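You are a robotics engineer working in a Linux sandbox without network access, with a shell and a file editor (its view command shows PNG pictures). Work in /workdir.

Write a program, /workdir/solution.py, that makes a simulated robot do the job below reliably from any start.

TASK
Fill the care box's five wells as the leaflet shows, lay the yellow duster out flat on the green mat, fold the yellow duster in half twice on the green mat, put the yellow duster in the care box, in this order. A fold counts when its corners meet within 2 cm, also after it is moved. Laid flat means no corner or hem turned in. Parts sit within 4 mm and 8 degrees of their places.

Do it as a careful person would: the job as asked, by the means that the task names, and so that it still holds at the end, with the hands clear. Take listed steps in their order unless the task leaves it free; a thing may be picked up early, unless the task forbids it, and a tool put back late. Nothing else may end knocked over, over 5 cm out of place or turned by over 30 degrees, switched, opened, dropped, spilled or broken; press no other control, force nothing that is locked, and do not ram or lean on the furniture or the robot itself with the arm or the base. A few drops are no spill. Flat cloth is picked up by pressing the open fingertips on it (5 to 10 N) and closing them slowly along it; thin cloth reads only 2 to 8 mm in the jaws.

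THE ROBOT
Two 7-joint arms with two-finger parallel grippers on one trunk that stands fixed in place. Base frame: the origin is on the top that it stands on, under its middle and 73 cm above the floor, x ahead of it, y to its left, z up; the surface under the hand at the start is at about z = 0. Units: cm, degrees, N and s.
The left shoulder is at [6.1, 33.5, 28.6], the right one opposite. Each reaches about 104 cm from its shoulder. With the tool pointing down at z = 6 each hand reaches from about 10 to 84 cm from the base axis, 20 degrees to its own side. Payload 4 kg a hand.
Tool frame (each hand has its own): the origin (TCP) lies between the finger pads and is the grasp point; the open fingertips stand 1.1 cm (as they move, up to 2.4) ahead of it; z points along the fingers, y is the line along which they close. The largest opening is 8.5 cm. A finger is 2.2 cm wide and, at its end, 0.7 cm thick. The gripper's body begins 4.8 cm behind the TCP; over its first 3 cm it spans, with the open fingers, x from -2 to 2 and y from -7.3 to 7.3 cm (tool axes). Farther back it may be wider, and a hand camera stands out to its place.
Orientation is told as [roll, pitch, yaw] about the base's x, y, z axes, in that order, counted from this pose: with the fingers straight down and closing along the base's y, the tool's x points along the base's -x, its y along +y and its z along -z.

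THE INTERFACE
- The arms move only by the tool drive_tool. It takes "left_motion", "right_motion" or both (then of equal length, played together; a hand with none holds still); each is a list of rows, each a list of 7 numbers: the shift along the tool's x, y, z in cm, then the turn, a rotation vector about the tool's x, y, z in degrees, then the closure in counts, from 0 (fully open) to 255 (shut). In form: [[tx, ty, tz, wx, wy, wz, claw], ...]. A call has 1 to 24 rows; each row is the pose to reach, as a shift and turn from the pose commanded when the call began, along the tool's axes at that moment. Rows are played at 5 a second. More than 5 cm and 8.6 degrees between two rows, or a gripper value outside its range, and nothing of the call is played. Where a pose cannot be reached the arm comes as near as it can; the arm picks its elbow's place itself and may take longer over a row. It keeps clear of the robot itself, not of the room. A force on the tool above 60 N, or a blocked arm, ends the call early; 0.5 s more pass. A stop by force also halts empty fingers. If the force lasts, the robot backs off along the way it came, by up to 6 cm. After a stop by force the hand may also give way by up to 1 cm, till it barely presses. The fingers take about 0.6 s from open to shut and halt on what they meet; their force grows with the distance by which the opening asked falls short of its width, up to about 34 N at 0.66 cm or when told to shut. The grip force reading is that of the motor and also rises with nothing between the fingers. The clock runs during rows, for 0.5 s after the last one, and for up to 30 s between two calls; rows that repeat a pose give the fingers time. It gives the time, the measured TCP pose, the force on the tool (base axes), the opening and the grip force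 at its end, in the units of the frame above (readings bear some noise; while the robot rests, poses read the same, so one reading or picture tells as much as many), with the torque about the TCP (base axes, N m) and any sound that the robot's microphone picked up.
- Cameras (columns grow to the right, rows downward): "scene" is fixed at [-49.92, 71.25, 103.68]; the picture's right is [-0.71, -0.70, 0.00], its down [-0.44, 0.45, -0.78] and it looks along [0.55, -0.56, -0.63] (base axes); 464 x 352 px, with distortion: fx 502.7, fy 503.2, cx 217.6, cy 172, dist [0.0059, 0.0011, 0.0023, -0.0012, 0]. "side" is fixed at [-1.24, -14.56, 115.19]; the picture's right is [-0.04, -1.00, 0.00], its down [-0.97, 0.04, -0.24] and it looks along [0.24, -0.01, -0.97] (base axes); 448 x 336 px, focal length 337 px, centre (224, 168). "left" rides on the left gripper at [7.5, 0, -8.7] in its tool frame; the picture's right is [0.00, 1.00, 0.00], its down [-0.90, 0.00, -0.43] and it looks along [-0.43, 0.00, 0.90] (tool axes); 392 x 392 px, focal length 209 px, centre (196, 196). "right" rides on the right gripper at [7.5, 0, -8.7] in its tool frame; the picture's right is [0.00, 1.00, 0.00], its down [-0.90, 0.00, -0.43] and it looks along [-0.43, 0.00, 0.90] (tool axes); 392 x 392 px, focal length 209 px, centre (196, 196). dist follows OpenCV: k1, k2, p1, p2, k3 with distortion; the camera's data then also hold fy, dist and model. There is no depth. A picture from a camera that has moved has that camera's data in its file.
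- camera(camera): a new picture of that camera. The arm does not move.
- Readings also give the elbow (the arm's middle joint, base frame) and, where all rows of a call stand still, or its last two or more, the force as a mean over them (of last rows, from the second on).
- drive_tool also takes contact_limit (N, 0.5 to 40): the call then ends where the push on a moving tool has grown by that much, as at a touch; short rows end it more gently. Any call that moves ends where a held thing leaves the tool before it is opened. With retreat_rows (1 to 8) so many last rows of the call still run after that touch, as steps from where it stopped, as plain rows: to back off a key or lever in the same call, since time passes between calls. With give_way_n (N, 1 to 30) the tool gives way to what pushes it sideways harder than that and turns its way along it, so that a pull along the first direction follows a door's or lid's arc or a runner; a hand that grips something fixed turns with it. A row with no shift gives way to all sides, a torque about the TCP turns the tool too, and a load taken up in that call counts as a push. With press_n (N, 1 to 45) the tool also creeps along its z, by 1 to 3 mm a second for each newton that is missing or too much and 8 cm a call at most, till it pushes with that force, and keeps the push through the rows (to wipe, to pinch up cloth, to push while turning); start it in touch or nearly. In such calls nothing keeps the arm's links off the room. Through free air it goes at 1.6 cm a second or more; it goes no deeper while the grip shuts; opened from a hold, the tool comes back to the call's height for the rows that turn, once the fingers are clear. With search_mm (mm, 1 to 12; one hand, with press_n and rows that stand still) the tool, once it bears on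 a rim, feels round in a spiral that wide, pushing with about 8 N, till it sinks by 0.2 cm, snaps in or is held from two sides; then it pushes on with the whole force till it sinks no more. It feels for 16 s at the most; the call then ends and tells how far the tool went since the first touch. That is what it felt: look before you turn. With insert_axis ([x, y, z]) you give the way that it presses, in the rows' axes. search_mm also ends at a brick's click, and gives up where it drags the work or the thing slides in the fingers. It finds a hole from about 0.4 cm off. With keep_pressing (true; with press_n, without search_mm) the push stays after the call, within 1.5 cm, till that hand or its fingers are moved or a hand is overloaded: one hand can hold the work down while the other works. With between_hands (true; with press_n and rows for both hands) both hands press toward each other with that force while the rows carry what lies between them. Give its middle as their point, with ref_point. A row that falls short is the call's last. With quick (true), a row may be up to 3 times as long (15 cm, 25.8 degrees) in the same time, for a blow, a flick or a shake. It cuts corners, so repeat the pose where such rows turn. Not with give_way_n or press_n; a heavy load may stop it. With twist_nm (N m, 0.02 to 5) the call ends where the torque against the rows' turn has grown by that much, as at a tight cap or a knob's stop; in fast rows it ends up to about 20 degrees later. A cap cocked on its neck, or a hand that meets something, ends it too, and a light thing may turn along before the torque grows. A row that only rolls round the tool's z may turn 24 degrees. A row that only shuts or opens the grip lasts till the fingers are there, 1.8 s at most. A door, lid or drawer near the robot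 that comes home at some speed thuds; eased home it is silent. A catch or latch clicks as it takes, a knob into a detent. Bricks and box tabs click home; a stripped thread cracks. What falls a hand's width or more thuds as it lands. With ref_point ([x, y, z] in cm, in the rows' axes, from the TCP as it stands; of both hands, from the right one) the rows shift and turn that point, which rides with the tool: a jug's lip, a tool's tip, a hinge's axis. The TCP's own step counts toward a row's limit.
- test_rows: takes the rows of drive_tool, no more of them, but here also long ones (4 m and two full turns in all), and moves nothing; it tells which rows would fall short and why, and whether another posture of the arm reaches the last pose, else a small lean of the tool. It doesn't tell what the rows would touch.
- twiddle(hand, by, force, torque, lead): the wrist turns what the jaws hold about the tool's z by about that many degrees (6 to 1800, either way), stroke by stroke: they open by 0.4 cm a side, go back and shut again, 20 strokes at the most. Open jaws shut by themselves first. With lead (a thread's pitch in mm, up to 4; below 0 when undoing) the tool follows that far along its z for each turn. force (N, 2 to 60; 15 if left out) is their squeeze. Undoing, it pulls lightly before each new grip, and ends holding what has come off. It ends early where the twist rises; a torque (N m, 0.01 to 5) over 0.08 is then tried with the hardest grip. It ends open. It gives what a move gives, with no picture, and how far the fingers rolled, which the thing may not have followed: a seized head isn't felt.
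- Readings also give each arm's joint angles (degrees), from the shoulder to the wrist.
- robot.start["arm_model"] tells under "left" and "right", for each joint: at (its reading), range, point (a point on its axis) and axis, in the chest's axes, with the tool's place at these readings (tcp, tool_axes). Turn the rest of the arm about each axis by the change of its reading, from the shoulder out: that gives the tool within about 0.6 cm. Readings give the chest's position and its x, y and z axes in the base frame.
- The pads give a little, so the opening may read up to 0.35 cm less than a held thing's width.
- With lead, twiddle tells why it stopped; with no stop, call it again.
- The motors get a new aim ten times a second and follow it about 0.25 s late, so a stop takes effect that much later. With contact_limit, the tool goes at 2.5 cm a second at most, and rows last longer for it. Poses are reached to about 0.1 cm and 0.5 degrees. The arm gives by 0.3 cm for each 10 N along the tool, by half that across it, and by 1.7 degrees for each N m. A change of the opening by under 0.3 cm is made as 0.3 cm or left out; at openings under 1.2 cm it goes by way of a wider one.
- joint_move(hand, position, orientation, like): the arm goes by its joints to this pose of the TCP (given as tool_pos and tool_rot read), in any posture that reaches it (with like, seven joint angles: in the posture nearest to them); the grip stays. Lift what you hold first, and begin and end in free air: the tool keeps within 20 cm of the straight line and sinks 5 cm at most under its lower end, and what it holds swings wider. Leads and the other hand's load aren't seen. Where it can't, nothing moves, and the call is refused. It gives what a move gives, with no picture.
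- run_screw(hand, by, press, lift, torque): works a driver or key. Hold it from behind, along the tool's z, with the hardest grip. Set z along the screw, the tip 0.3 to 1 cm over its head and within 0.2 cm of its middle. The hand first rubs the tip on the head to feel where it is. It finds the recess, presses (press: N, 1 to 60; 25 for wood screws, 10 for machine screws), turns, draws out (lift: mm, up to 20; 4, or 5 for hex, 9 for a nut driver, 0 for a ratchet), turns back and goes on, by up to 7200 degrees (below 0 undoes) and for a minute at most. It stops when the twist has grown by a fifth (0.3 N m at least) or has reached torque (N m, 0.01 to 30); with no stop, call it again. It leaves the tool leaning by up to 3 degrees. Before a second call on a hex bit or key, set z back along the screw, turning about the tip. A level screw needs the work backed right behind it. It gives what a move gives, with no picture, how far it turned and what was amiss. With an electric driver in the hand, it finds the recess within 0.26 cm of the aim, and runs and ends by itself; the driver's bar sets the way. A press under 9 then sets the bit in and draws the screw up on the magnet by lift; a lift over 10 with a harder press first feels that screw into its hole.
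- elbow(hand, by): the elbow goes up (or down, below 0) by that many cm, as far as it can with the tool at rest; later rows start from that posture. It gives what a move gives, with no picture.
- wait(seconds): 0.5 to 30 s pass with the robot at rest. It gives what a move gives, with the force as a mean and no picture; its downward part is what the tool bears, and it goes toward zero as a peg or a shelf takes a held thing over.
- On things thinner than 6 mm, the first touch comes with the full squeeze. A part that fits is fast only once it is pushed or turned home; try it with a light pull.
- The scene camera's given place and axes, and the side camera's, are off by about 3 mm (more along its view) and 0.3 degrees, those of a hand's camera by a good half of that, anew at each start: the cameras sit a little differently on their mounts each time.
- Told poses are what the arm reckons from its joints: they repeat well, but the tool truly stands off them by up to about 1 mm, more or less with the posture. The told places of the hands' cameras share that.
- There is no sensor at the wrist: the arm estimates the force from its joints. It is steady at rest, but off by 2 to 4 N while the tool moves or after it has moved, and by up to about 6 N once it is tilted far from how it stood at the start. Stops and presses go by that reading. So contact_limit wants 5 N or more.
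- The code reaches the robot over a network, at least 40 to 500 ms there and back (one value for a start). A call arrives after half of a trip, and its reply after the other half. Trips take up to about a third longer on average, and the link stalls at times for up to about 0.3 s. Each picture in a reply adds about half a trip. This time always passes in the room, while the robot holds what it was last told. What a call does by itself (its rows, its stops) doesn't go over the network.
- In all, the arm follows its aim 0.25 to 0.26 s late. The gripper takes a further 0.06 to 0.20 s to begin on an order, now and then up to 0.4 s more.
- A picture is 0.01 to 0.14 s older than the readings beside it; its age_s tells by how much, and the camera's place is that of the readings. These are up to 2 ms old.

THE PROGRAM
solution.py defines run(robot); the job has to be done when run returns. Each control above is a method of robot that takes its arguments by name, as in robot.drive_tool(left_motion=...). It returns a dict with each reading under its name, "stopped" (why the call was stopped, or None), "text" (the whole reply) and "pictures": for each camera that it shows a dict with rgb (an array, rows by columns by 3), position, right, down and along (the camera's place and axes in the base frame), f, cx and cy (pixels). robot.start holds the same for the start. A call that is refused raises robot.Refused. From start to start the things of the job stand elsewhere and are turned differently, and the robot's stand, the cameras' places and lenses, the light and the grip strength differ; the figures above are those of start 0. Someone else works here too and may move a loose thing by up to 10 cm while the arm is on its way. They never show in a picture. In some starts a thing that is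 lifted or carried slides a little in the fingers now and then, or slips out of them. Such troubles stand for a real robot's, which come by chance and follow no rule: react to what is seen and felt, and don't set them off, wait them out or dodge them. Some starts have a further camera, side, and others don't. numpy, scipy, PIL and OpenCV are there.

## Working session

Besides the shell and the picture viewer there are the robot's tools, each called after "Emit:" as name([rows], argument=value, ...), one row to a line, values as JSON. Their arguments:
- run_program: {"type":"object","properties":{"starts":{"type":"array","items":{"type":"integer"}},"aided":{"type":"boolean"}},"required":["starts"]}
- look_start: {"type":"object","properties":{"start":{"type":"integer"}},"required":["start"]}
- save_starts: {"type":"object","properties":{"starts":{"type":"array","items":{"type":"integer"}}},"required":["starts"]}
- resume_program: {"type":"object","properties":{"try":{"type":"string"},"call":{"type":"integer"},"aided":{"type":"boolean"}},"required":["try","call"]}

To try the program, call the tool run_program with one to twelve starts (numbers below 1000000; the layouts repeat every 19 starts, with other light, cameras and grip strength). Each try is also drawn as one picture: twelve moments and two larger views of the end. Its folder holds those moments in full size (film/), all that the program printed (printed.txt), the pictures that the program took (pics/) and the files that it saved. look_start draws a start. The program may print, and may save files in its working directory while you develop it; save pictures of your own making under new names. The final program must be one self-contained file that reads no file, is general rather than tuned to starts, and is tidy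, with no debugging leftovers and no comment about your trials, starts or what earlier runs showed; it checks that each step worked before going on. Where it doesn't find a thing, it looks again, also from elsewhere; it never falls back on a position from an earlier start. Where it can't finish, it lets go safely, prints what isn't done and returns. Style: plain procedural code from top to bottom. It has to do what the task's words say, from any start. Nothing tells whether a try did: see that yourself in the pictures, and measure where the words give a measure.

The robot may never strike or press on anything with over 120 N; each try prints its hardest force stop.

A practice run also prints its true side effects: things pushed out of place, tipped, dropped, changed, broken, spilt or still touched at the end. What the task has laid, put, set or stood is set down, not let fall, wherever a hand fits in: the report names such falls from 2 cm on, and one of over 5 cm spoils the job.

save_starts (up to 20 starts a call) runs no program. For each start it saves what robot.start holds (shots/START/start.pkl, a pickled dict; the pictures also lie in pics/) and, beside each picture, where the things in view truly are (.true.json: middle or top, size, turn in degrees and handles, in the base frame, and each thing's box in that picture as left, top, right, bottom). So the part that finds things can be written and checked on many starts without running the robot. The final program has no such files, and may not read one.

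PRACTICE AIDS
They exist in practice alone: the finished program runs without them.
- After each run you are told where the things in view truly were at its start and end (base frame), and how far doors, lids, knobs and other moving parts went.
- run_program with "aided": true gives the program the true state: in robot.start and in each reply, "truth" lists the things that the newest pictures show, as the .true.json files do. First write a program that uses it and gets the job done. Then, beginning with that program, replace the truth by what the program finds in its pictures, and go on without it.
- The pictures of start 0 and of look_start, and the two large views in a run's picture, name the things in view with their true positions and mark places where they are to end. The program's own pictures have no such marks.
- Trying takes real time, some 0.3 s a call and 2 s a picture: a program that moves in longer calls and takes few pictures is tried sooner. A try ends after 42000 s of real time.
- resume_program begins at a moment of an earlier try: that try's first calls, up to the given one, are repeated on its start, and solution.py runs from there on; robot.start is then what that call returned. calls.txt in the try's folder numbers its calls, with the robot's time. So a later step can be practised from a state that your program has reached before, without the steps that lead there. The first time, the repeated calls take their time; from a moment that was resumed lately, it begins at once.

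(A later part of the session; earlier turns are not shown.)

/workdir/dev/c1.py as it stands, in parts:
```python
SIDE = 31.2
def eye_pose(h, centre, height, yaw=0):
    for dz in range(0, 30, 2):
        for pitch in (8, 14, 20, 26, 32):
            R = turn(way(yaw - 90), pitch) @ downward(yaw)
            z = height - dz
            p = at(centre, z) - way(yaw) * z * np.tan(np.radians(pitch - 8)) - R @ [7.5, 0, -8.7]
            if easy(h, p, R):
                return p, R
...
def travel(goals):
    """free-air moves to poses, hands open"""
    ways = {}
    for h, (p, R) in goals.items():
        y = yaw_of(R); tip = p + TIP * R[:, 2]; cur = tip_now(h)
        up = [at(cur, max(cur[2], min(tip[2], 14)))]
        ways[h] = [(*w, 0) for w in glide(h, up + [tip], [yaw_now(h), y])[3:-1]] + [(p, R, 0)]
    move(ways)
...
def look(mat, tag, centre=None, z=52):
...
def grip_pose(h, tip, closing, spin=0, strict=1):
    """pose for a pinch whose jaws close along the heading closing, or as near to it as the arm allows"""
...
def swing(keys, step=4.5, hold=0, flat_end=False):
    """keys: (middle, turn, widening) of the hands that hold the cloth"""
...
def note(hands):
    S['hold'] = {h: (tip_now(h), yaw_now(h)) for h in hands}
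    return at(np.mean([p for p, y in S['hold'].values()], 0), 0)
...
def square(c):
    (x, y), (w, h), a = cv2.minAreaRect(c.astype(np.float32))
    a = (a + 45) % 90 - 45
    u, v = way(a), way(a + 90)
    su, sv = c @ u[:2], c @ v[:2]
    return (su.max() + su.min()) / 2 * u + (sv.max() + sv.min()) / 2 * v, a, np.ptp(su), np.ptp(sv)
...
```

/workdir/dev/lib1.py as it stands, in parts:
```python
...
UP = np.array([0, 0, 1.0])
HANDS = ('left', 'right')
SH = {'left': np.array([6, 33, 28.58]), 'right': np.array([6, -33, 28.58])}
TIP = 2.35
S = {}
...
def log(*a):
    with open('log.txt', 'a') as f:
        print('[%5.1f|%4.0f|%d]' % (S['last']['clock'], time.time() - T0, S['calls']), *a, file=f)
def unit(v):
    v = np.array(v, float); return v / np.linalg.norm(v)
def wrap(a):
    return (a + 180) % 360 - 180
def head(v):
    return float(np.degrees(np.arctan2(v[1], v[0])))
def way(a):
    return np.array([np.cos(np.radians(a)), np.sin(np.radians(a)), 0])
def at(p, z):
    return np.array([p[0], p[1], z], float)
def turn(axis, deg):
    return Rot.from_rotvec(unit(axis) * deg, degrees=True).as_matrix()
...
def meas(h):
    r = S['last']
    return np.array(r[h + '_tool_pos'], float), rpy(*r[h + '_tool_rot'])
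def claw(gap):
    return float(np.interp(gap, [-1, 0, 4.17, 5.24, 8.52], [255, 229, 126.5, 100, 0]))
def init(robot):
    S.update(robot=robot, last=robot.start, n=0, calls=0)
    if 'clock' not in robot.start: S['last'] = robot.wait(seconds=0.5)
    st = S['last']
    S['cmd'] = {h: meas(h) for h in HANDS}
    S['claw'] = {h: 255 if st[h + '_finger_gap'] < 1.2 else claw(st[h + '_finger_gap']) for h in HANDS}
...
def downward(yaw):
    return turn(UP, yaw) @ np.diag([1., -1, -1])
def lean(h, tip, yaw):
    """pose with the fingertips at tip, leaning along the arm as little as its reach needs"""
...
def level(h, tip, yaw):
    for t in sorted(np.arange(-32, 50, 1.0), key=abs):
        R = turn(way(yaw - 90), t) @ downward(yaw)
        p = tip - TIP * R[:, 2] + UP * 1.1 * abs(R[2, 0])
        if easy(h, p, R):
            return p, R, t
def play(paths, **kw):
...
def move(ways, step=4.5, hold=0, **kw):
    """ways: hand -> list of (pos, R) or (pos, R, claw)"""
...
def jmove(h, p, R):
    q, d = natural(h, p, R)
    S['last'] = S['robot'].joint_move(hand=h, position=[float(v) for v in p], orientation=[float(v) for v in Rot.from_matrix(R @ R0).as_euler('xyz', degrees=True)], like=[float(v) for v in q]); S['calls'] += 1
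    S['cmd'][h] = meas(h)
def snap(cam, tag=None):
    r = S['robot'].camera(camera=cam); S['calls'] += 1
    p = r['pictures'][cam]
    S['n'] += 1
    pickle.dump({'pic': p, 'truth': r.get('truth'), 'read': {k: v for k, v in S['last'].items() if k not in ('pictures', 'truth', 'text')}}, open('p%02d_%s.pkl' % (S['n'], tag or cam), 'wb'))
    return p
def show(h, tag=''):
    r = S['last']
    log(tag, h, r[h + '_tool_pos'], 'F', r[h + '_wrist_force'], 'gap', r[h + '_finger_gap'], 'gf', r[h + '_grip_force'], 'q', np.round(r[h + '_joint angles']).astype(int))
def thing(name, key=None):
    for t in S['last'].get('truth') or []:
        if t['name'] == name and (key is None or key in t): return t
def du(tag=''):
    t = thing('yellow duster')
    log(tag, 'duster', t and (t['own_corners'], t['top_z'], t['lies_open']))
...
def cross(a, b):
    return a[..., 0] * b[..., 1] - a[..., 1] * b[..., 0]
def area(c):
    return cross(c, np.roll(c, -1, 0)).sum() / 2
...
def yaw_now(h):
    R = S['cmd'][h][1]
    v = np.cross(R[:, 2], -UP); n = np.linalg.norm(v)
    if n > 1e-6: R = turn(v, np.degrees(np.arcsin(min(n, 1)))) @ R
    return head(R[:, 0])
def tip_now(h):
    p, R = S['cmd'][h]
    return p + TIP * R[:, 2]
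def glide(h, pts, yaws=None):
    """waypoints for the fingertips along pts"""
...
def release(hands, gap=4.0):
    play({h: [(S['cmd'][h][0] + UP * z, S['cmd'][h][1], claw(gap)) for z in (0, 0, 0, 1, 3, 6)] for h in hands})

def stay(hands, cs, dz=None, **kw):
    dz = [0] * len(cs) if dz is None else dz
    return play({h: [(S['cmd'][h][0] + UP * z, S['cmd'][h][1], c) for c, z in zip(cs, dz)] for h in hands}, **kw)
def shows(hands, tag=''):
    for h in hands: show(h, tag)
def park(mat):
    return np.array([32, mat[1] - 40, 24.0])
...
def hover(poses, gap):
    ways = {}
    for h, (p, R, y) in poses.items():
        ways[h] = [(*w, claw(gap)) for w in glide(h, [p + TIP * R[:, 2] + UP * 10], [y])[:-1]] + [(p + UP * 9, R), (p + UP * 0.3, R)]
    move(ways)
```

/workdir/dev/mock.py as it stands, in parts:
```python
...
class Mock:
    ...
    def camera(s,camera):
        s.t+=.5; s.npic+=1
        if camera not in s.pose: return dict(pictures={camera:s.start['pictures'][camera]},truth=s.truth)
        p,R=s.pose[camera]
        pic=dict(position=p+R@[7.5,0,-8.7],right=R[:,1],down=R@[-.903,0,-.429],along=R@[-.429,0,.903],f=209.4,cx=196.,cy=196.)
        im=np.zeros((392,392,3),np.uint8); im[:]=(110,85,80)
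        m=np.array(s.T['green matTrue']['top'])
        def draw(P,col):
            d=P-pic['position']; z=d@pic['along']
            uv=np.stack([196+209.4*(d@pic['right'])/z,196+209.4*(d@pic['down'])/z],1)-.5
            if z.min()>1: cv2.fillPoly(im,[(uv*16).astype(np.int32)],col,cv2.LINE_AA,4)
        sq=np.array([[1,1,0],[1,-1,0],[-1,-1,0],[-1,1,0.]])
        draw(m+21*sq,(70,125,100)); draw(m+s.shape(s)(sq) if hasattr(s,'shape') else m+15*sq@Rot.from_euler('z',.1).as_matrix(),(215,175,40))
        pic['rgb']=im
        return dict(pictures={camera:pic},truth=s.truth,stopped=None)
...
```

View /workdir/v/a.png

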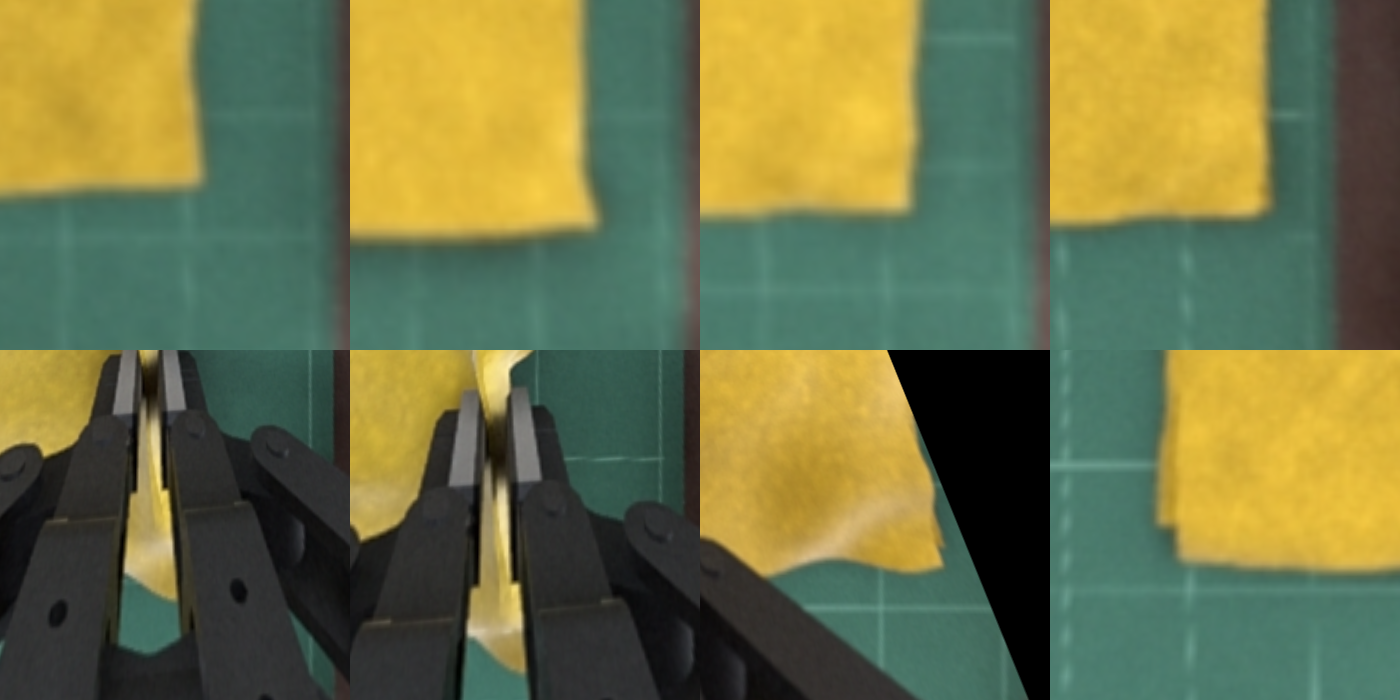

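```bash
cd /workdir; cat > dev/c3.py <<'EOF'
def spread_of():
    C = np.array(thing('yellow duster')['own_corners'])
    D = sorted(round(float(np.linalg.norm(C[i] - C[j])), 1) for i in range(4) for j in range(i))
    log('SPREAD', D)
def close_in(hands, gap, force, shift=None):
    """shut the jaws along the cloth while pressing, ease the press, lift a little; returns the hands that hold"""
    for k in range(3):
        fs = [0] * (3 if k == 0 else 0) + list(np.linspace(0, 1, 7)[1:]) + [1.2]
        r = play({h: [(S['cmd'][h][0] + (0 if shift is None else shift * min(f, 1) * gap / 2), S['cmd'][h][1], claw(gap * (1 - f)) if f < 1 else 255) for f in fs] for h in hands}, press_n=force)
        if not r['stopped']: break
        gap = max(r[h + '_finger_gap'] for h in hands)
    shows(hands, 'pinch')
    play({h: [(meas(h)[0] + UP * 0.2, S['cmd'][h][1], 255)] * 2 for h in hands}); shows(hands, 'eased')
    stay(hands, [255] * 3, [0.5, 1.3, 2.2]); shows(hands, 'lifted')
    return [h for h in hands if S['last'][h + '_finger_gap'] > 0.1]
def grasp(spots, gap=4.2, force=7):
    held = []
    for k in range(3):
        poses = {h: grip_pose(h, p + k * 0.9 * way(inward), closing + (0, 0, 45)[k], spin, strict) for h, (p, closing, inward, spin, strict) in spots.items() if h not in held}
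        hover(poses, gap + 0.5 * k)
        held += close_in(list(poses), gap + 0.5 * k, force)
        if len(held) == len(spots): return True
        log('MISSED', k, held)
    if held: release(held)
    return False
def lay_keys(end, d, length, run, last=((2.5, 2.5), (0, 1.2))):
    return [at(end - d * s, z) for s, z in ((run, length + 2.8), (run - 6.5, length + 0.3), (run - 13, length - 2.6), *last)]
def iron(hands, out, gap=4.6):
    ways = {}
    for h in hands:
        p, R, t = level(h, at(tip_now(h) - 2.0 * out, 0.6), yaw_now(h))
        ways[h] = [(p, R)]
    move(ways, step=1.2); du('down')
    gaps = [0, 0] + list(np.linspace(0, gap, 6)[1:]) + [gap] * 3
    fw = [0, 0] + list(np.linspace(0, gap / 2, 6)[1:]) + [gap / 2 + s for s in (1, 2, 3)]
    play({h: [(S['cmd'][h][0] + out * f, S['cmd'][h][1], claw(g) if g else 255) for g, f in zip(gaps, fw)] for h in hands}, press_n=5)
    shows(hands, 'ironed'); du()
    stay(hands, [claw(gap)] * 3, [1, 3, 7])
def spread(a, b, centre, mat, clean):
    if abs(wrap(90 - head(a['p'] - b['p']))) > 90: a, b = b, a
    spin = wrap(90 - head(a['p'] - b['p']))
    e = unit(a['p'] - b['p']); n = np.cross(e, UP); ahead = n @ (a['p'] - centre) > 0
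    out = n if ahead else -n
    final = clean and ahead
    if clean:
        spots = {h: (at(t['p'] - 2.5 * out - s * 1.6 * e, 0.3), head(out), head(-out - s * e), spin, 3 if final else 0.3) for h, t, s in (('left', a, 1), ('right', b, -1))}
    else:
        spots = {h: (at(t['p'] + 2.7 * way(t['inward']), 0.3), t['inward'] + 90, t['inward'], spin, 1) for h, t in (('left', a), ('right', b))}
    if not grasp(spots, force=7 if clean else 5): return None
    m0 = note(HANDS); w = np.linalg.norm(tip_now('left') - tip_now('right'))
    more = max(0.3, 24 - w)
    y = mat[1] - 1 + max(0, w - 28) / 2
    if final:
        keys = lay_keys(np.array([mat[0] + 12, y, 0]), way(0), 26.8, min(35, mat[0] - 3), ((2, 5.2), (0, 3.6)))
    elif clean:
        keys = lay_keys(np.array([26, y, 0]), way(180), 26.8, mat[0] + 1)
    else:
        keys = [np.array([x, y, z]) for x, z in ((mat[0] + 27, 33), (mat[0] + 12, 24), (27, 2.5), (25, 1.2))]
    top = keys[0]
    log('spread w %.1f spin %.0f clean %d final %d' % (w, spin, clean, final))
    swing([(at(m0, 8), 0, 0), (at(.7 * m0 + .3 * top, 25), .3 * spin, 0), (at(.3 * m0 + .7 * top, top[2] + 2), .7 * spin, more / 2), (top, spin, more)], hold=2); du('curtain'); shows(HANDS)
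    swing([(k, spin, more) for k in keys[1:]], step=3.5, flat_end=final); du('laid'); shows(HANDS)
    ends = [tip_now(h) for h in HANDS]
    if final and min(S['last'][h + '_finger_gap'] for h in HANDS) > 0.1:
        iron(HANDS, way(0))
    else:
        release(HANDS)
    return dict(ends=[at(p, 0) for p in ends], back=way(180 if final else 0), sure=[bool(t.get('sure')) for t in (a, b)])
def drag(t, mat):
    end = np.array([mat[0] + 3, mat[1] - 17, 0]); d = way(-90)
    spin = wrap(90 - t['inward'])
    if not grasp({'left': (at(t['p'] + 2.5 * way(t['inward']), 0.3), t['inward'] + 90, t['inward'], spin, 1)}): return None
    m0 = note(['left']); top = at(end - 48 * d, 45)
    az = head(top - SH['left']); y0 = S['hold']['left'][1]
    spin = az + np.clip(wrap(y0 + spin - az), -100, 60) - y0
    swing([(at(m0, 8), 0, 0), (at((m0 + top) / 2, 42), spin / 2, 0), (top, spin, 0)], hold=2); du('hang'); show('left')
    swing([(at(end - s * d, z), spin, 0) for s, z in ((28, 30), (3, 3), (0, 1.2))], step=4); du('laid')
    release(['left'])
    return dict(ends=[end], back=-d, sure=[False])
def hems(c, T):
    """pairs of tips joined by a straight run of the outline as long as a side"""
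    out = []; n = len(c)
    for a in T:
        for b in T:
            k = (b['i'] - a['i']) % n; w = np.linalg.norm(b['p'] - a['p'])
            if not (25 < w < 33.5 and k * 0.25 < w + 4): continue
            e = (b['p'] - a['p'])[:2] / w
            run = c[(a['i'] + np.arange(k)) % n]
            bow = np.abs(cross(e, run - a['p'][:2])).max()
            sides = [c[(a['i'] - 32) % n] - c[(a['i'] - 4) % n], c[(b['i'] + 32) % n] - c[(b['i'] + 4) % n]]
            off = [abs(wrap(head(s) - head(e) - 90)) for s in sides]
            if bow < 2.2:
                out.append(dict(a=a, b=b, w=w, bow=bow, off=off, cost=sum(min(o, 40) for o in off) + 6 * abs(w - SIDE) + 8 * bow))
    return sorted(out, key=lambda h: h['cost'])
def flatness(c):
    m, a, lx, ly = square(c)
    cut = max(np.linalg.norm(c - (m + s * lx / 2 * way(a) + t * ly / 2 * way(a + 90))[:2], axis=1).min() for s in (1, -1) for t in (1, -1))
    log('flatness', m, 'a %.1f size %.1f %.1f cut %.1f area %.0f' % (a, lx, ly, cut, area(c)))
    return min(lx, ly) > 30 and cut < 2 and area(c) > 940
def flatten(mat, heap):
    c, T = look(mat, 'heap', heap, 46)
    last = None; tries = 0
    for n in range(8):
        if last is None:
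            last = drag(max(T, key=lambda t: t['p'][0]), mat); tries = 0
        else:
            tries += 1
            mid = np.mean(last['ends'], 0); centre = at(c.mean(0), 0)
            deep = max(T, key=lambda t: (t['p'] - mid) @ last['back']); deep['sure'] = True
            H = [h for h in hems(c, T) if deep is h['a'] or deep is h['b']]
            log('deep', deep['p'], [(h['a']['p'][:2].round().tolist(), h['b']['p'][:2].round().tolist(), round(h['w'], 1), round(h['bow'], 1), np.round(h['off']).tolist(), int(h['cost'])) for h in H])
            if H and len(last['ends']) == 2:
                h = H[0]
                last = spread(h['a'], h['b'], centre, mat, max(h['off']) < 20 and h['w'] > 29.3)
            else:
                end = last['ends'][int(np.argmax(last['sure']))]
                last = spread(deep, min([t for t in T if t is not deep], key=lambda t: np.linalg.norm(t['p'] - end)), centre, mat, False)
        centre = mat if last is None else np.mean(last['ends'], 0) + last['back'] * (19 if len(last['ends']) == 1 else 14)
        c, T = look(mat, 'op%d' % n, centre)
        if flatness(c): return c
def fold_one(c, mat):
    m, a, lx, ly = square(c)
    spots = {h: (at(m + s * (ly / 2 - 2.0) * way(a + 90), .3), a, a - s * 90, -a, 5) for h, s in (('left', 1), ('right', -1))}
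    if not grasp(spots, 4.6): return
    m0 = note(HANDS); du('ridge')
    keys = lay_keys(mat + [11, -3, 0], way(0), 14.2, 27)
    swing([(at(m0, 13), 0, 0), (keys[0], -a, .2)], hold=1); du('hang')
    swing([(k, -a, .2) for k in keys[1:]], step=3); du('laid'); shows(HANDS)
    release(HANDS, 5)
def side_by_side(h, tip, a, swing_out):
    tilt = {'left': -12, 'right': 20}[h]
    R = turn(way(a), swing_out) @ turn(way(a - 90), tilt) @ downward(a)
    return tip - TIP * R[:, 2] + UP * 1.1 * abs(np.sin(np.radians(tilt))), R
def fold_two(c, mat, gap, force):
    m, a, lx, ly = square(c); log('square', m, a, lx, ly)
    offs = {'left': lx / 2 - 2.3, 'right': 2.0 - lx / 2}
    ways = {}
    for h in HANDS:
        p, R = side_by_side(h, at(m + offs[h] * way(a), .75), a, 0)
        ways[h] = [(*w, claw(gap)) for w in glide(h, [p + UP * 10 - 14 * at(R[:, 2], 0) - ([0, 12, 0] if h == 'right' else 0 * UP)], [a])[:-1]] + [(p + UP * 6 - 4 * at(R[:, 2], 0), R), (p, R)]
    move(ways); shows(HANDS, 'hover')
    held = close_in(HANDS, gap, force); du('ridge')
    keys = lay_keys(mat + [4.6, -16, 0], way(-90), 14.2, 27)
    def pair(keys):
        out = lambda k: float(np.clip(1.8 * (k[1] - 12), 0, 40) * min(1, (k[2] - 1.2) / 7))
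        return {h: [side_by_side(h, k + offs[h] * way(b), b, out(k) * (h == 'right')) for k, b in keys] for h in HANDS}
    move(pair([(at(m, 8), a), (at(.7 * m + .3 * keys[0], 14), a / 2), (keys[0], 0)]), hold=1); du('hang'); shows(HANDS); snap('left', 'hang')
    move(pair([(k, 0) for k in keys[1:4]] + [(keys[4] + UP * .2, 0)]), step=3); du('laid'); shows(HANDS)
    release(HANDS, 5)
def stow(c, mat):
    m, a, lx, ly = square(c); log('square', m, a, lx, ly)
    box = mat + [4.6, -37, 0]; gap = 4.6
    travel({'left': lean('left', at(mat + [0, 15, 0], 30), 0)})
    R = turn(way(a), 7) @ downward(a); tip = at(m - (ly / 2 - 1.6) * way(a + 90), .6)
    p = tip - TIP * R[:, 2] + UP * 0.6
    move({'right': [(*w, claw(gap)) for w in glide('right', [tip + UP * 12], [a])[:-1]] + [(p + UP * 8, R), (p, R)]})
    close_in(['right'], gap, 14, way(a + 90))
    m0 = note(['right']); snap('right', 'ridge')
    swing([(at(m0 + [0, -2, 0], 6), 0, 0), (at(box + [0, 10, 0], 8), -a, 0), (at(box, 7), -a, 0), (at(box + [0, -4, 0], 4), -a, 0), (at(box + [0, -5.5, 0], 2.4), -a, 0)], step=2.5); du('inbox')
    release(['right'], 5)
    travel({'right': eye_pose('right', box, 35)}); snap('right', 'end'); du('end'); spread_of()
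EOF
cat > dev/e10.py <<'EOF'
def run(robot):
    init(robot)
    mat = at(thing('green mat')['top'], 0); heap = at(thing('yellow duster')['centre'], 0)
    variant = int(abs(heap[0] * 10 + heap[1] * 70)) % 4
    jmove('right', *lean('right', park(mat), 30))
    jmove('left', *eye_pose('left', heap, 46))
    c = flatten(mat, heap)
    if c is None: return
    fold_one(c, mat); c, T = look(mat, 'fold1', mat + [4, -3, 0], z=42); spread_of()
    log('VARIANT', variant)
    fold_two(c, mat, *((4.6, 16), (6, 16), (6, 10), (5.2, 22))[variant]); c, T = look(mat, 'fold2', mat + [4, -9, 0], z=35); spread_of()
    stow(c, mat)
EOF
cat dev/lib1.py dev/c1.py dev/c3.py dev/e10.py > solution.py
sed -i 's/m+15\*sq@/m+15.6*sq@/' dev/mock.py
python3 dev/mock.py 0 4 5 9; python3 -c "
exec(open('dev/lib1.py').read())
print((turn(way(0),30)@downward(0)).round(2)); print((turn(way(180),-7)@downward(0)).round(2),(turn(way(0),7)@downward(0)).round(2))"
cat > /tmp/m2.py <<'EOF'
import sys; sys.path.insert(0,'/workdir/dev')
import mock, os, runpy, numpy as np
from scipy.spatial.transform import Rotation as Rot
os.chdir('/tmp/mock')
for n in range(19):
    if os.path.exists('log.txt'): os.remove('log.txt')
    r=mock.Mock(n); rng=np.random.default_rng(n)
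    def shape(s):
        k=s.npic
        if k==1: return lambda sq: sq*[10,5,1]+[0,33,0]
        if k==2: return lambda sq: np.array([[3,-18,0],[9,8,0],[3,22,0],[-4,8,0.]])
        if k==3: return lambda sq: np.array([[-12,-16,0],[10,6,0],[-12,28,0],[-12,0,0.]])
        if k==4: return lambda sq: sq*[13,15.6,1]+[3,0,0]
        if k==5: return lambda sq: sq*[13,15.6,1]+[-2,0,0] if n%2 else sq*15.6
        return lambda sq: sq*15.6
    r.shape=shape
    runpy.run_path('/workdir/solution.py')['run'](r); print(n,'done',r.t)
    os.system('grep -E "NO |SHORT" log.txt')
EOF
python3 /tmp/m2.py 2>&1 | tail -60
```

```text
0 done 167.0
4 done 166.4
5 done 166.4
9 done 166.2
[[ 1.   0.   0. ]
 [ 0.  -0.9  0.5]
 [ 0.  -0.5 -0.9]]
[[ 1.   0.   0. ]
 [-0.  -1.   0.1]
 [ 0.  -0.1 -1. ]] [[ 1.   0.   0. ]
 [ 0.  -1.   0.1]
 [ 0.  -0.1 -1. ]]
0 done 286.49999999999994
1 done 325.6
2 done 288.7
3 done 327.0
4 done 289.29999999999995
5 done 327.4
6 done 288.29999999999995
7 done 327.0
8 done 288.7
9 done 325.99999999999994
10 done 289.29999999999995
11 done 327.2
12 done 288.09999999999997
13 done 325.80000000000007
14 done 289.29999999999995
15 done 327.0
16 done 288.7
17 done 325.6
18 done 287.09999999999997
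```

Emit:
run_program(starts=[0,1,2,3,4,5,6,8,9,11,13,17], aided=true)

```text
start 0: the program ran to its end; ended at 249 s after 91 calls; force stops 0; side effects: none; picture: runs/012_start0/film.png
truly, at the start (base frame, cm): oak oil bottle middle [14.6, -15.5, 5.3], turned 42.0 degrees; beeswax jar middle [5.4, -23.9, 2.4], turned 27.0 degrees; green touch-up pot middle [17.6, -32.7, 2.8], turned -34.0 degrees; blue touch-up pot middle [14.8, -26.2, 2.8], turned -96.0 degrees; cork block middle [22.6, -16.7, 3.5], turned 106.0 degrees; yellow duster middle [39.3, 41.0, 1.8], its own corners [[46.7, 43.2, 0.1], [38.9, 39.1, 1.3], [25.6, 41.4, 0.1], [42.0, 50.7, 0.1]], 30% lying open; green mat top [39.5, 8.5, 0.2], turned -90.0 degrees; care box top [44.1, -28.5, 0.8], turned -90.0 degrees; care leaflet middle [65.4, -34.0, 13.3], turned -90.0 degrees; care box middle [41.0, -28.5, 1.8], turned -90.0 degrees
truly, at the end (base frame, cm): oak oil bottle middle [14.6, -15.5, 5.3], turned 42.0 degrees; beeswax jar middle [5.4, -23.9, 2.4], turned 27.0 degrees; green touch-up pot middle [17.6, -32.7, 2.8], turned -34.0 degrees; blue touch-up pot middle [14.8, -26.2, 2.8], turned -96.0 degrees; cork block middle [22.6, -16.7, 3.5], turned 106.0 degrees; yellow duster middle [26.6, 5.0, 1.6], its own corners [[25.3, -10.0, 2.7], [24.9, -7.1, 2.7], [26.6, 23.1, 1.2], [26.6, 9.5, 0.3]], 33% lying open; green mat top [39.5, 8.5, 0.2], turned -90.0 degrees; care box top [44.1, -28.5, 0.8], turned -90.0 degrees; care box middle [41.0, -28.5, 1.8], turned -90.0 degrees

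start 1: the program ran to its end; ended at 260 s after 87 calls; force stops 0; side effects: none; picture: runs/012_start1/film.png
truly, at the start (base frame, cm): oak oil bottle middle [6.6, -23.9, 5.3], turned -45.0 degrees; beeswax jar middle [13.6, -23.2, 2.4], turned -16.0 degrees; green touch-up pot middle [10.3, -12.3, 2.8], turned -127.0 degrees; blue touch-up pot middle [21.2, -28.5, 2.8], turned -79.0 degrees; cork block middle [22.1, -17.3, 3.5], turned -139.0 degrees; yellow duster middle [32.5, 42.0, 1.8], its own corners [[41.5, 45.8, 0.1], [32.3, 39.0, 0.1], [19.2, 40.4, 0.1], [35.4, 51.7, 0.1]], 33% lying open; green mat top [39.5, 13.5, 0.2], turned -90.0 degrees; care box top [44.1, -23.5, 0.8], turned -90.0 degrees; care box middle [41.0, -23.5, 1.8], turned -90.0 degrees; care leaflet middle [65.4, -29.0, 13.3], turned -90.0 degrees
truly, at the end (base frame, cm): oak oil bottle middle [6.6, -23.9, 5.3], turned -45.0 degrees; beeswax jar middle [13.6, -23.2, 2.4], turned -16.0 degrees; green touch-up pot middle [10.3, -12.3, 2.8], turned -127.0 degrees; blue touch-up pot middle [21.2, -28.5, 2.8], turned -79.0 degrees; cork block middle [22.1, -17.3, 3.5], turned -139.0 degrees; yellow duster middle [36.7, 11.7, 0.6], its own corners [[22.2, 27.3, 0.3], [22.4, -2.4, 0.3], [52.0, -4.1, 0.8], [51.1, 26.1, 1.5]], 90% lying open; green mat top [39.5, 13.5, 0.2], turned -90.0 degrees; care box top [44.1, -23.5, 0.8], turned -90.0 degrees; care box middle [41.0, -23.5, 1.8], turned -90.0 degrees; care leaflet middle [65.4, -29.0, 13.3], turned -90.0 degrees

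start 2: the program ran to its end; ended at 301 s after 79 calls; force stops 0; side effects: none; picture: runs/012_start2/film.png
truly, at the start (base frame, cm): oak oil bottle middle [4.2, -15.2, 5.3], turned 3.0 degrees; beeswax jar middle [20.5, -6.7, 2.4], turned -96.0 degrees; green touch-up pot middle [11.3, 6.7, 2.8], turned -121.0 degrees; blue touch-up pot middle [10.2, -4.6, 2.8], turned 34.0 degrees; cork block middle [19.7, -15.2, 3.5], turned -5.0 degrees; yellow duster middle [36.1, 59.7, 1.5], its own corners [[44.3, 60.2, 0.1], [35.4, 55.1, 0.1], [23.4, 60.8, 0.1], [39.6, 67.0, -4.5]], 32% lying open; green mat top [39.5, 23.5, 0.2], turned -90.0 degrees; care box top [44.1, -13.5, 0.8], turned -90.0 degrees; care box middle [41.0, -13.5, 1.8], turned -90.0 degrees; care leaflet middle [65.4, -19.0, 13.3], turned -90.0 degrees
truly, at the end (base frame, cm): oak oil bottle middle [4.2, -15.2, 5.3], turned 3.0 degrees; beeswax jar middle [20.5, -6.7, 2.4], turned -96.0 degrees; green touch-up pot middle [11.3, 6.7, 2.8], turned -121.0 degrees; blue touch-up pot middle [10.2, -4.6, 2.8], turned 34.0 degrees; cork block middle [19.7, -15.2, 3.5], turned -5.0 degrees; yellow duster middle [46.4, 22.5, 0.5], its own corners [[31.4, 38.0, 0.3], [31.9, 7.1, 0.3], [58.3, 6.6, 0.3], [58.2, 35.8, 1.4]], 86% lying open; green mat top [39.5, 23.5, 0.2], turned -90.0 degrees; care box top [44.1, -13.5, 0.8], turned -90.0 degrees; care box middle [41.0, -13.5, 1.8], turned -90.0 degrees; care leaflet middle [65.4, -19.0, 13.3], turned -90.0 degrees; red supply lead middle [21.5, -51.9, 0.3]

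start 3: the program ran to its end; ended at 257 s after 89 calls; force stops 0; side effects: none; picture: runs/012_start3/film.png
truly, at the start (base frame, cm): oak oil bottle middle [14.6, -27.8, 5.3], turned -8.0 degrees; beeswax jar middle [27.3, -42.5, 2.4], turned 67.0 degrees; green touch-up pot middle [13.8, 6.9, 2.8], turned -33.0 degrees; blue touch-up pot middle [17.2, -8.5, 2.8], turned 113.0 degrees; cork block middle [16.9, -20.5, 3.5], turned -62.0 degrees; yellow duster middle [32.2, 60.8, 1.7], its own corners [[40.7, 66.2, 0.1], [33.2, 57.6, 0.2], [18.7, 56.3, 0.1], [33.5, 67.2, -4.9]], 30% lying open; green mat top [39.5, 23.5, 0.2], turned -90.0 degrees; care box top [44.1, -13.5, 0.8], turned -90.0 degrees; care box middle [41.0, -13.5, 1.8], turned -90.0 degrees; care leaflet middle [65.4, -19.0, 13.3], turned -90.0 degrees
truly, at the end (base frame, cm): oak oil bottle middle [14.6, -27.8, 5.3], turned -8.0 degrees; beeswax jar middle [27.3, -42.5, 2.4], turned 67.0 degrees; green touch-up pot middle [13.8, 6.9, 2.8], turned -33.0 degrees; blue touch-up pot middle [17.2, -8.5, 2.8], turned 113.0 degrees; cork block middle [16.9, -20.5, 3.5], turned -62.0 degrees; yellow duster middle [43.9, -13.5, 1.4], its own corners [[37.1, -6.1, 1.8], [34.9, -7.7, 0.9], [37.8, -4.6, 0.9], [39.1, -4.1, 1.0]], 28% lying open; green mat top [39.5, 23.5, 0.2], turned -90.0 degrees; care box top [44.1, -13.5, 0.8], turned -90.0 degrees; care box middle [41.0, -13.5, 1.8], turned -90.0 degrees; care leaflet middle [65.4, -19.0, 13.3], turned -90.0 degrees

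start 4: the program ran to its end; ended at 261 s after 98 calls; force stops 0; side effects: none; picture: runs/012_start4/film.png
truly, at the start (base frame, cm): oak oil bottle middle [8.3, -6.4, 5.3], turned -131.0 degrees; beeswax jar middle [24.4, -23.1, 2.4], turned 80.0 degrees; green touch-up pot middle [20.0, 1.1, 2.8], turned -134.0 degrees; blue touch-up pot middle [14.3, -14.5, 2.8], turned -64.0 degrees; cork block middle [8.1, 13.3, 3.5], turned -71.0 degrees; yellow duster middle [31.9, 61.7, 1.8], its own corners [[38.9, 64.1, 0.1], [30.9, 62.0, 0.1], [19.3, 60.1, 0.1], [34.8, 71.3, 0.1]], 30% lying open; green mat top [39.5, 33.5, 0.2], turned -90.0 degrees; care box top [44.1, -3.5, 0.8], turned -90.0 degrees; care box middle [41.0, -3.5, 1.8], turned -90.0 degrees; care leaflet middle [65.4, -9.0, 13.3], turned -90.0 degrees
truly, at the end (base frame, cm): oak oil bottle middle [8.3, -6.4, 5.3], turned -131.0 degrees; beeswax jar middle [24.4, -23.1, 2.4], turned 80.0 degrees; green touch-up pot middle [20.0, 1.1, 2.8], turned -134.0 degrees; blue touch-up pot middle [14.3, -14.5, 2.8], turned -64.0 degrees; cork block middle [8.1, 13.3, 3.5], turned -71.0 degrees; yellow duster middle [43.4, -3.3, 1.3], its own corners [[36.8, 5.1, 0.9], [35.7, 3.0, 0.9], [35.4, 3.4, 1.6], [37.4, 4.2, 2.2]], 26% lying open; green mat top [39.5, 33.5, 0.2], turned -90.0 degrees; care box top [44.1, -3.5, 0.8], turned -90.0 degrees; care box middle [41.0, -3.5, 1.8], turned -90.0 degrees; care leaflet middle [65.4, -9.0, 13.3], turned -90.0 degrees

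start 5: the program crashed; ended at 235 s after 73 calls; force stops 0; side effects: none; picture: runs/012_start5/film.png
truly, at the start (base frame, cm): oak oil bottle middle [23.9, -24.1, 5.3], turned 55.0 degrees; beeswax jar middle [20.0, 6.2, 2.4], turned -49.0 degrees; green touch-up pot middle [22.3, -9.0, 2.8], turned 164.0 degrees; blue touch-up pot middle [11.6, -13.8, 2.8], turned 58.0 degrees; cork block middle [15.7, -24.3, 3.5], turned -144.0 degrees; yellow duster middle [37.6, 67.8, 1.8], its own corners [[46.4, 68.7, 0.1], [36.5, 67.8, 0.3], [23.8, 70.0, 0.1], [43.3, 73.4, 0.1]], 29% lying open; green mat top [39.5, 33.5, 0.2], turned -90.0 degrees; care box top [44.1, -3.5, 0.8], turned -90.0 degrees; care box middle [41.0, -3.5, 1.8], turned -90.0 degrees; care leaflet middle [65.4, -9.0, 13.3], turned -90.0 degrees
truly, at the end (base frame, cm): oak oil bottle middle [23.9, -24.1, 5.3], turned 55.0 degrees; beeswax jar middle [20.0, 6.2, 2.4], turned -49.0 degrees; green touch-up pot middle [22.3, -9.0, 2.8], turned 164.0 degrees; blue touch-up pot middle [11.6, -13.8, 2.8], turned 58.0 degrees; cork block middle [15.7, -24.3, 3.5], turned -144.0 degrees; yellow duster middle [26.9, 28.8, 1.6], its own corners [[27.8, 15.9, 0.3], [31.4, 26.1, 0.3], [26.0, 47.0, 2.0], [37.2, 25.0, 0.7]], 24% lying open; green mat top [39.5, 33.5, 0.2], turned -90.0 degrees; care box top [44.1, -3.5, 0.8], turned -90.0 degrees; care box middle [41.0, -3.5, 1.8], turned -90.0 degrees; care leaflet middle [65.4, -9.0, 13.3], turned -90.0 degrees
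Traceback (most recent call last):
  File "solution.py", line 551, in run
    c = flatten(mat, heap)
  File "solution.py", line 502, in flatten
    c, T = look(mat, 'op%d' % n, centre)
           ~~~~^^^^^^^^^^^^^^^^^^^^^^^^^
  File "solution.py", line 259, in look
    if askew('left') > 60: show('left', 'ASKEW'); jmove('left', *pose)
                                                  ~~~~~^^^^^^^^^^^^^^^
  File "solution.py", line 107, in jmove
    S['last'] = S['robot'].joint_move(hand=h, position=[float(v) for v in p], orientation=[float(v) for v in Rot.from_matrix(R @ R0).as_euler('xyz', degrees=True)], like=[float(v) for v in q]); S['calls'] += 1
                ~~~~~~~~~~~~~~~~~~~~~^^^^^^^^^^^^^^^^^^^^^^^^^^^^^^^^^^^^^^^^^^^^^^^^^^^^^^^^^^^^^^^^^^^^^^^^^^^^^^^^^^^^^^^^^^^^^^^^^^^^^^^^^^^^^^^^^^^^^^^^^^^^^^^^^^^^^^^^^^^^^^^^^^^^^^^^^^^
Refused: it found no way there; nothing moved

start 6: the program ran to its end; ended at 341 s after 108 calls; force stops 0; side effects: none; picture: runs/012_start6/film.png
truly, at the start (base frame, cm): oak oil bottle middle [22.8, -27.4, 5.3], turned -136.0 degrees; beeswax jar middle [5.6, -11.6, 2.4], turned 79.0 degrees; green touch-up pot middle [1.1, -20.2, 2.8], turned 138.0 degrees; blue touch-up pot middle [39.3, -42.7, 2.8], turned 47.0 degrees; cork block middle [9.5, 2.5, 3.5], turned -35.0 degrees; yellow duster middle [27.6, 51.5, 1.4], its own corners [[35.0, 56.0, 0.1], [27.0, 50.6, 0.4], [15.2, 47.2, 0.1], [29.0, 56.9, -5.9]], 30% lying open; green mat top [39.5, 13.5, 0.2], turned -90.0 degrees; care box top [44.1, -23.5, 0.8], turned -90.0 degrees; care box middle [41.0, -23.5, 1.8], turned -90.0 degrees; care leaflet middle [65.4, -29.0, 13.3], turned -90.0 degrees
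truly, at the end (base frame, cm): oak oil bottle middle [22.8, -27.4, 5.3], turned -136.0 degrees; beeswax jar middle [5.6, -11.6, 2.4], turned 79.0 degrees; green touch-up pot middle [1.1, -20.2, 2.8], turned 138.0 degrees; blue touch-up pot middle [39.3, -42.7, 2.8], turned 47.0 degrees; cork block middle [9.5, 2.5, 3.5], turned -35.0 degrees; yellow duster middle [44.5, -21.1, 1.4], its own corners [[40.2, -11.9, 3.3], [35.2, -15.9, 0.9], [36.4, -15.0, 1.7], [41.6, -11.9, 4.1]], 29% lying open; green mat top [39.5, 13.5, 0.2], turned -90.0 degrees; care box top [44.1, -23.5, 0.8], turned -90.0 degrees; care box middle [41.0, -23.5, 1.8], turned -90.0 degrees; care leaflet middle [65.4, -29.0, 13.3], turned -90.0 degrees

start 8: the program ran to its end; ended at 298 s after 88 calls; force stops 0; side effects: none; picture: runs/012_start8/film.png
truly, at the start (base frame, cm): oak oil bottle middle [6.7, -11.4, 5.3], turned -142.0 degrees; beeswax jar middle [21.1, -8.2, 2.4], turned 174.0 degrees; green touch-up pot middle [37.5, -34.0, 2.8], turned 168.0 degrees; blue touch-up pot middle [7.4, -18.3, 2.8], turned 38.0 degrees; cork block middle [9.6, 3.9, 3.5], turned -55.0 degrees; yellow duster middle [31.6, 59.4, 1.8], its own corners [[38.8, 63.4, 0.1], [32.6, 56.1, 0.1], [20.1, 58.3, 0.1], [35.5, 66.8, -3.7]], 30% lying open; green mat top [39.5, 23.5, 0.2], turned -90.0 degrees; care box top [44.1, -13.5, 0.8], turned -90.0 degrees; care box middle [41.0, -13.5, 1.8], turned -90.0 degrees; care leaflet middle [65.4, -19.0, 13.3], turned -90.0 degrees
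truly, at the end (base frame, cm): oak oil bottle middle [6.7, -11.4, 5.3], turned -142.0 degrees; beeswax jar middle [21.1, -8.2, 2.4], turned 174.0 degrees; green touch-up pot middle [37.5, -34.0, 2.8], turned 168.0 degrees; blue touch-up pot middle [7.4, -18.3, 2.8], turned 38.0 degrees; cork block middle [9.6, 3.9, 3.5], turned -55.0 degrees; yellow duster middle [47.4, 22.4, 0.4], its own corners [[32.9, 38.5, 0.3], [32.6, 6.8, 0.6], [58.0, 6.6, 1.1], [57.7, 37.7, 2.2]], 83% lying open; green mat top [39.5, 23.5, 0.2], turned -90.0 degrees; care box top [44.1, -13.5, 0.8], turned -90.0 degrees; care box middle [41.0, -13.5, 1.8], turned -90.0 degrees; care leaflet middle [65.4, -19.0, 13.3], turned -90.0 degrees; red supply lead middle [21.5, -51.9, 0.3]

start 9: the program ran to its end; ended at 344 s after 108 calls; force stops 0; side effects: none; picture: runs/012_start9/film.png
truly, at the start (base frame, cm): oak oil bottle middle [6.3, -22.3, 5.3], turned -80.0 degrees; beeswax jar middle [11.0, -4.2, 2.4], turned -41.0 degrees; green touch-up pot middle [10.7, 20.4, 2.8], turned -115.0 degrees; blue touch-up pot middle [14.9, -25.3, 2.8], turned 19.0 degrees; cork block middle [10.5, 5.3, 3.5], turned -165.0 degrees; yellow duster middle [27.6, 65.2, 1.4], its own corners [[35.3, 69.5, 0.1], [26.4, 64.6, 0.1], [16.4, 64.1, 0.1], [29.7, 72.5, -4.5]], 32% lying open; green mat top [34.5, 28.5, 0.2], turned -90.0 degrees; care box top [39.1, -8.5, 0.8], turned -90.0 degrees; care box middle [36.0, -8.5, 1.8], turned -90.0 degrees; care leaflet middle [60.4, -14.0, 13.3], turned -90.0 degrees
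truly, at the end (base frame, cm): oak oil bottle middle [6.3, -22.3, 5.3], turned -80.0 degrees; beeswax jar middle [11.0, -4.2, 2.4], turned -41.0 degrees; green touch-up pot middle [10.7, 20.4, 2.8], turned -115.0 degrees; blue touch-up pot middle [14.9, -25.3, 2.8], turned 19.0 degrees; cork block middle [10.5, 5.3, 3.5], turned -165.0 degrees; yellow duster middle [41.6, 29.2, 0.6], its own corners [[54.6, 42.5, 1.4], [51.6, 13.3, 0.3], [25.3, 15.8, 1.9], [29.8, 46.5, 0.6]], 82% lying open; green mat top [34.5, 28.5, 0.2], turned -90.0 degrees; care box top [39.1, -8.5, 0.8], turned -90.0 degrees; care box middle [36.0, -8.5, 1.8], turned -90.0 degrees; care leaflet middle [60.4, -14.0, 13.3], turned -90.0 degrees

start 11: the program ran to its end; ended at 332 s after 101 calls; force stops 0; side effects: none; picture: runs/012_start11/film.png
truly, at the start (base frame, cm): oak oil bottle middle [16.0, -5.3, 5.3], turned 88.0 degrees; beeswax jar middle [9.0, -7.3, 2.4], turned 81.0 degrees; green touch-up pot middle [15.5, -23.0, 2.8], turned 50.0 degrees; blue touch-up pot middle [4.2, 10.0, 2.8], turned -114.0 degrees; cork block middle [7.8, -17.2, 3.5], turned 1.0 degrees; yellow duster middle [21.0, 59.2, 1.7], its own corners [[29.1, 60.4, 0.1], [20.1, 58.9, 0.1], [8.2, 60.8, 0.1], [24.6, 69.7, 0.1]], 31% lying open; green mat top [34.5, 28.5, 0.2], turned -90.0 degrees; care box top [39.1, -8.5, 0.8], turned -90.0 degrees; care box middle [36.0, -8.5, 1.8], turned -90.0 degrees; care leaflet middle [60.4, -14.0, 13.3], turned -90.0 degrees
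truly, at the end (base frame, cm): oak oil bottle middle [16.0, -5.3, 5.3], turned 88.0 degrees; beeswax jar middle [9.0, -7.3, 2.4], turned 81.0 degrees; green touch-up pot middle [15.5, -23.0, 2.8], turned 50.0 degrees; blue touch-up pot middle [4.2, 10.0, 2.8], turned -114.0 degrees; cork block middle [7.8, -17.2, 3.5], turned 1.0 degrees; yellow duster middle [31.6, 24.8, 0.7], its own corners [[24.0, 39.7, 2.8], [29.4, 11.7, 0.4], [45.2, 9.1, 0.9], [44.8, 40.5, 0.4]], 72% lying open; green mat top [34.5, 28.5, 0.2], turned -90.0 degrees; care box top [39.1, -8.5, 0.8], turned -90.0 degrees; care box middle [36.0, -8.5, 1.8], turned -90.0 degrees; care leaflet middle [60.4, -14.0, 13.3], turned -90.0 degrees

start 13: the program crashed; ended at 257 s after 88 calls; force stops 0; side effects: none; picture: runs/012_start13/film.png
truly, at the start (base frame, cm): oak oil bottle middle [35.3, -44.0, 5.3], turned -168.0 degrees; beeswax jar middle [4.9, -15.7, 2.4], turned -130.0 degrees; green touch-up pot middle [17.3, -11.8, 2.8], turned 87.0 degrees; blue touch-up pot middle [0.1, -23.7, 2.8], turned 130.0 degrees; cork block middle [17.7, -23.7, 3.5], turned 18.0 degrees; yellow duster middle [29.3, 51.0, 1.7], its own corners [[36.3, 57.5, 0.1], [29.7, 48.1, 0.1], [17.6, 46.9, 0.1], [28.9, 61.1, 0.1]], 31% lying open; green mat top [34.5, 18.5, 0.2], turned -90.0 degrees; care box top [39.1, -18.5, 0.8], turned -90.0 degrees; care leaflet middle [60.4, -24.0, 13.3], turned -90.0 degrees; care box middle [36.0, -18.5, 1.8], turned -90.0 degrees
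truly, at the end (base frame, cm): oak oil bottle middle [35.3, -44.0, 5.3], turned -168.0 degrees; beeswax jar middle [4.9, -15.7, 2.4], turned -130.0 degrees; green touch-up pot middle [17.3, -11.8, 2.8], turned 87.0 degrees; blue touch-up pot middle [0.1, -23.7, 2.8], turned 130.0 degrees; cork block middle [17.7, -23.7, 3.5], turned 18.0 degrees; yellow duster middle [28.5, 18.5, 1.2], its own corners [[31.3, 29.9, 0.3], [36.3, 11.8, 3.2], [25.6, 5.1, 2.4], [40.3, 26.7, 0.8]], 39% lying open; green mat top [34.5, 18.5, 0.2], turned -90.0 degrees; care box top [39.1, -18.5, 0.8], turned -90.0 degrees; care box middle [36.0, -18.5, 1.8], turned -90.0 degrees; care leaflet middle [60.4, -24.0, 13.3], turned -90.0 degrees
Traceback (most recent call last):
  File "solution.py", line 551, in run
    c = flatten(mat, heap)
  File "solution.py", line 502, in flatten
    c, T = look(mat, 'op%d' % n, centre)
           ~~~~^^^^^^^^^^^^^^^^^^^^^^^^^
  File "solution.py", line 259, in look
    if askew('left') > 60: show('left', 'ASKEW'); jmove('left', *pose)
                                                  ~~~~~^^^^^^^^^^^^^^^
  File "solution.py", line 107, in jmove
    S['last'] = S['robot'].joint_move(hand=h, position=[float(v) for v in p], orientation=[float(v) for v in Rot.from_matrix(R @ R0).as_euler('xyz', degrees=True)], like=[float(v) for v in q]); S['calls'] += 1
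                ~~~~~~~~~~~~~~~~~~~~~^^^^^^^^^^^^^^^^^^^^^^^^^^^^^^^^^^^^^^^^^^^^^^^^^^^^^^^^^^^^^^^^^^^^^^^^^^^^^^^^^^^^^^^^^^^^^^^^^^^^^^^^^^^^^^^^^^^^^^^^^^^^^^^^^^^^^^^^^^^^^^^^^^^^^^^^^^^
Refused: it found no way there; nothing moved

start 17: the program ran to its end; ended at 244 s after 89 calls; force stops 0; side effects: none; picture: runs/012_start17/film.png
truly, at the start (base frame, cm): oak oil bottle middle [7.0, -8.1, 5.3], turned 6.0 degrees; beeswax jar middle [22.0, -36.8, 2.4], turned -178.0 degrees; green touch-up pot middle [0.6, -24.5, 2.8], turned -6.0 degrees; blue touch-up pot middle [11.0, 6.1, 2.8], turned 116.0 degrees; cork block middle [18.5, -16.0, 3.5], turned -6.0 degrees; yellow duster middle [31.4, 52.7, 1.6], its own corners [[38.8, 55.0, 0.1], [31.0, 49.7, 0.1], [16.8, 51.7, 0.1], [34.5, 62.8, -0.2]], 31% lying open; green mat top [39.5, 18.5, 0.2], turned -90.0 degrees; care box top [44.1, -18.5, 0.8], turned -90.0 degrees; care box middle [41.0, -18.5, 1.8], turned -90.0 degrees; care leaflet middle [65.4, -24.0, 13.3], turned -90.0 degrees
truly, at the end (base frame, cm): oak oil bottle middle [7.0, -8.1, 5.3], turned 6.0 degrees; beeswax jar middle [22.0, -36.8, 2.4], turned -178.0 degrees; green touch-up pot middle [0.6, -24.5, 2.8], turned -6.0 degrees; blue touch-up pot middle [11.0, 6.1, 2.8], turned 116.0 degrees; cork block middle [18.5, -16.0, 3.5], turned -6.0 degrees; yellow duster middle [43.9, -18.0, 1.2], its own corners [[36.9, -10.0, 1.2], [37.4, -13.1, 1.3], [37.6, -9.8, 1.9], [36.9, -9.7, 1.3]], 27% lying open; green mat top [39.5, 18.5, 0.2], turned -90.0 degrees; care box top [44.1, -18.5, 0.8], turned -90.0 degrees; care box middle [41.0, -18.5, 1.8], turned -90.0 degrees; care leaflet middle [65.4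, -24.0, 13.3], turned -90.0 degrees
```

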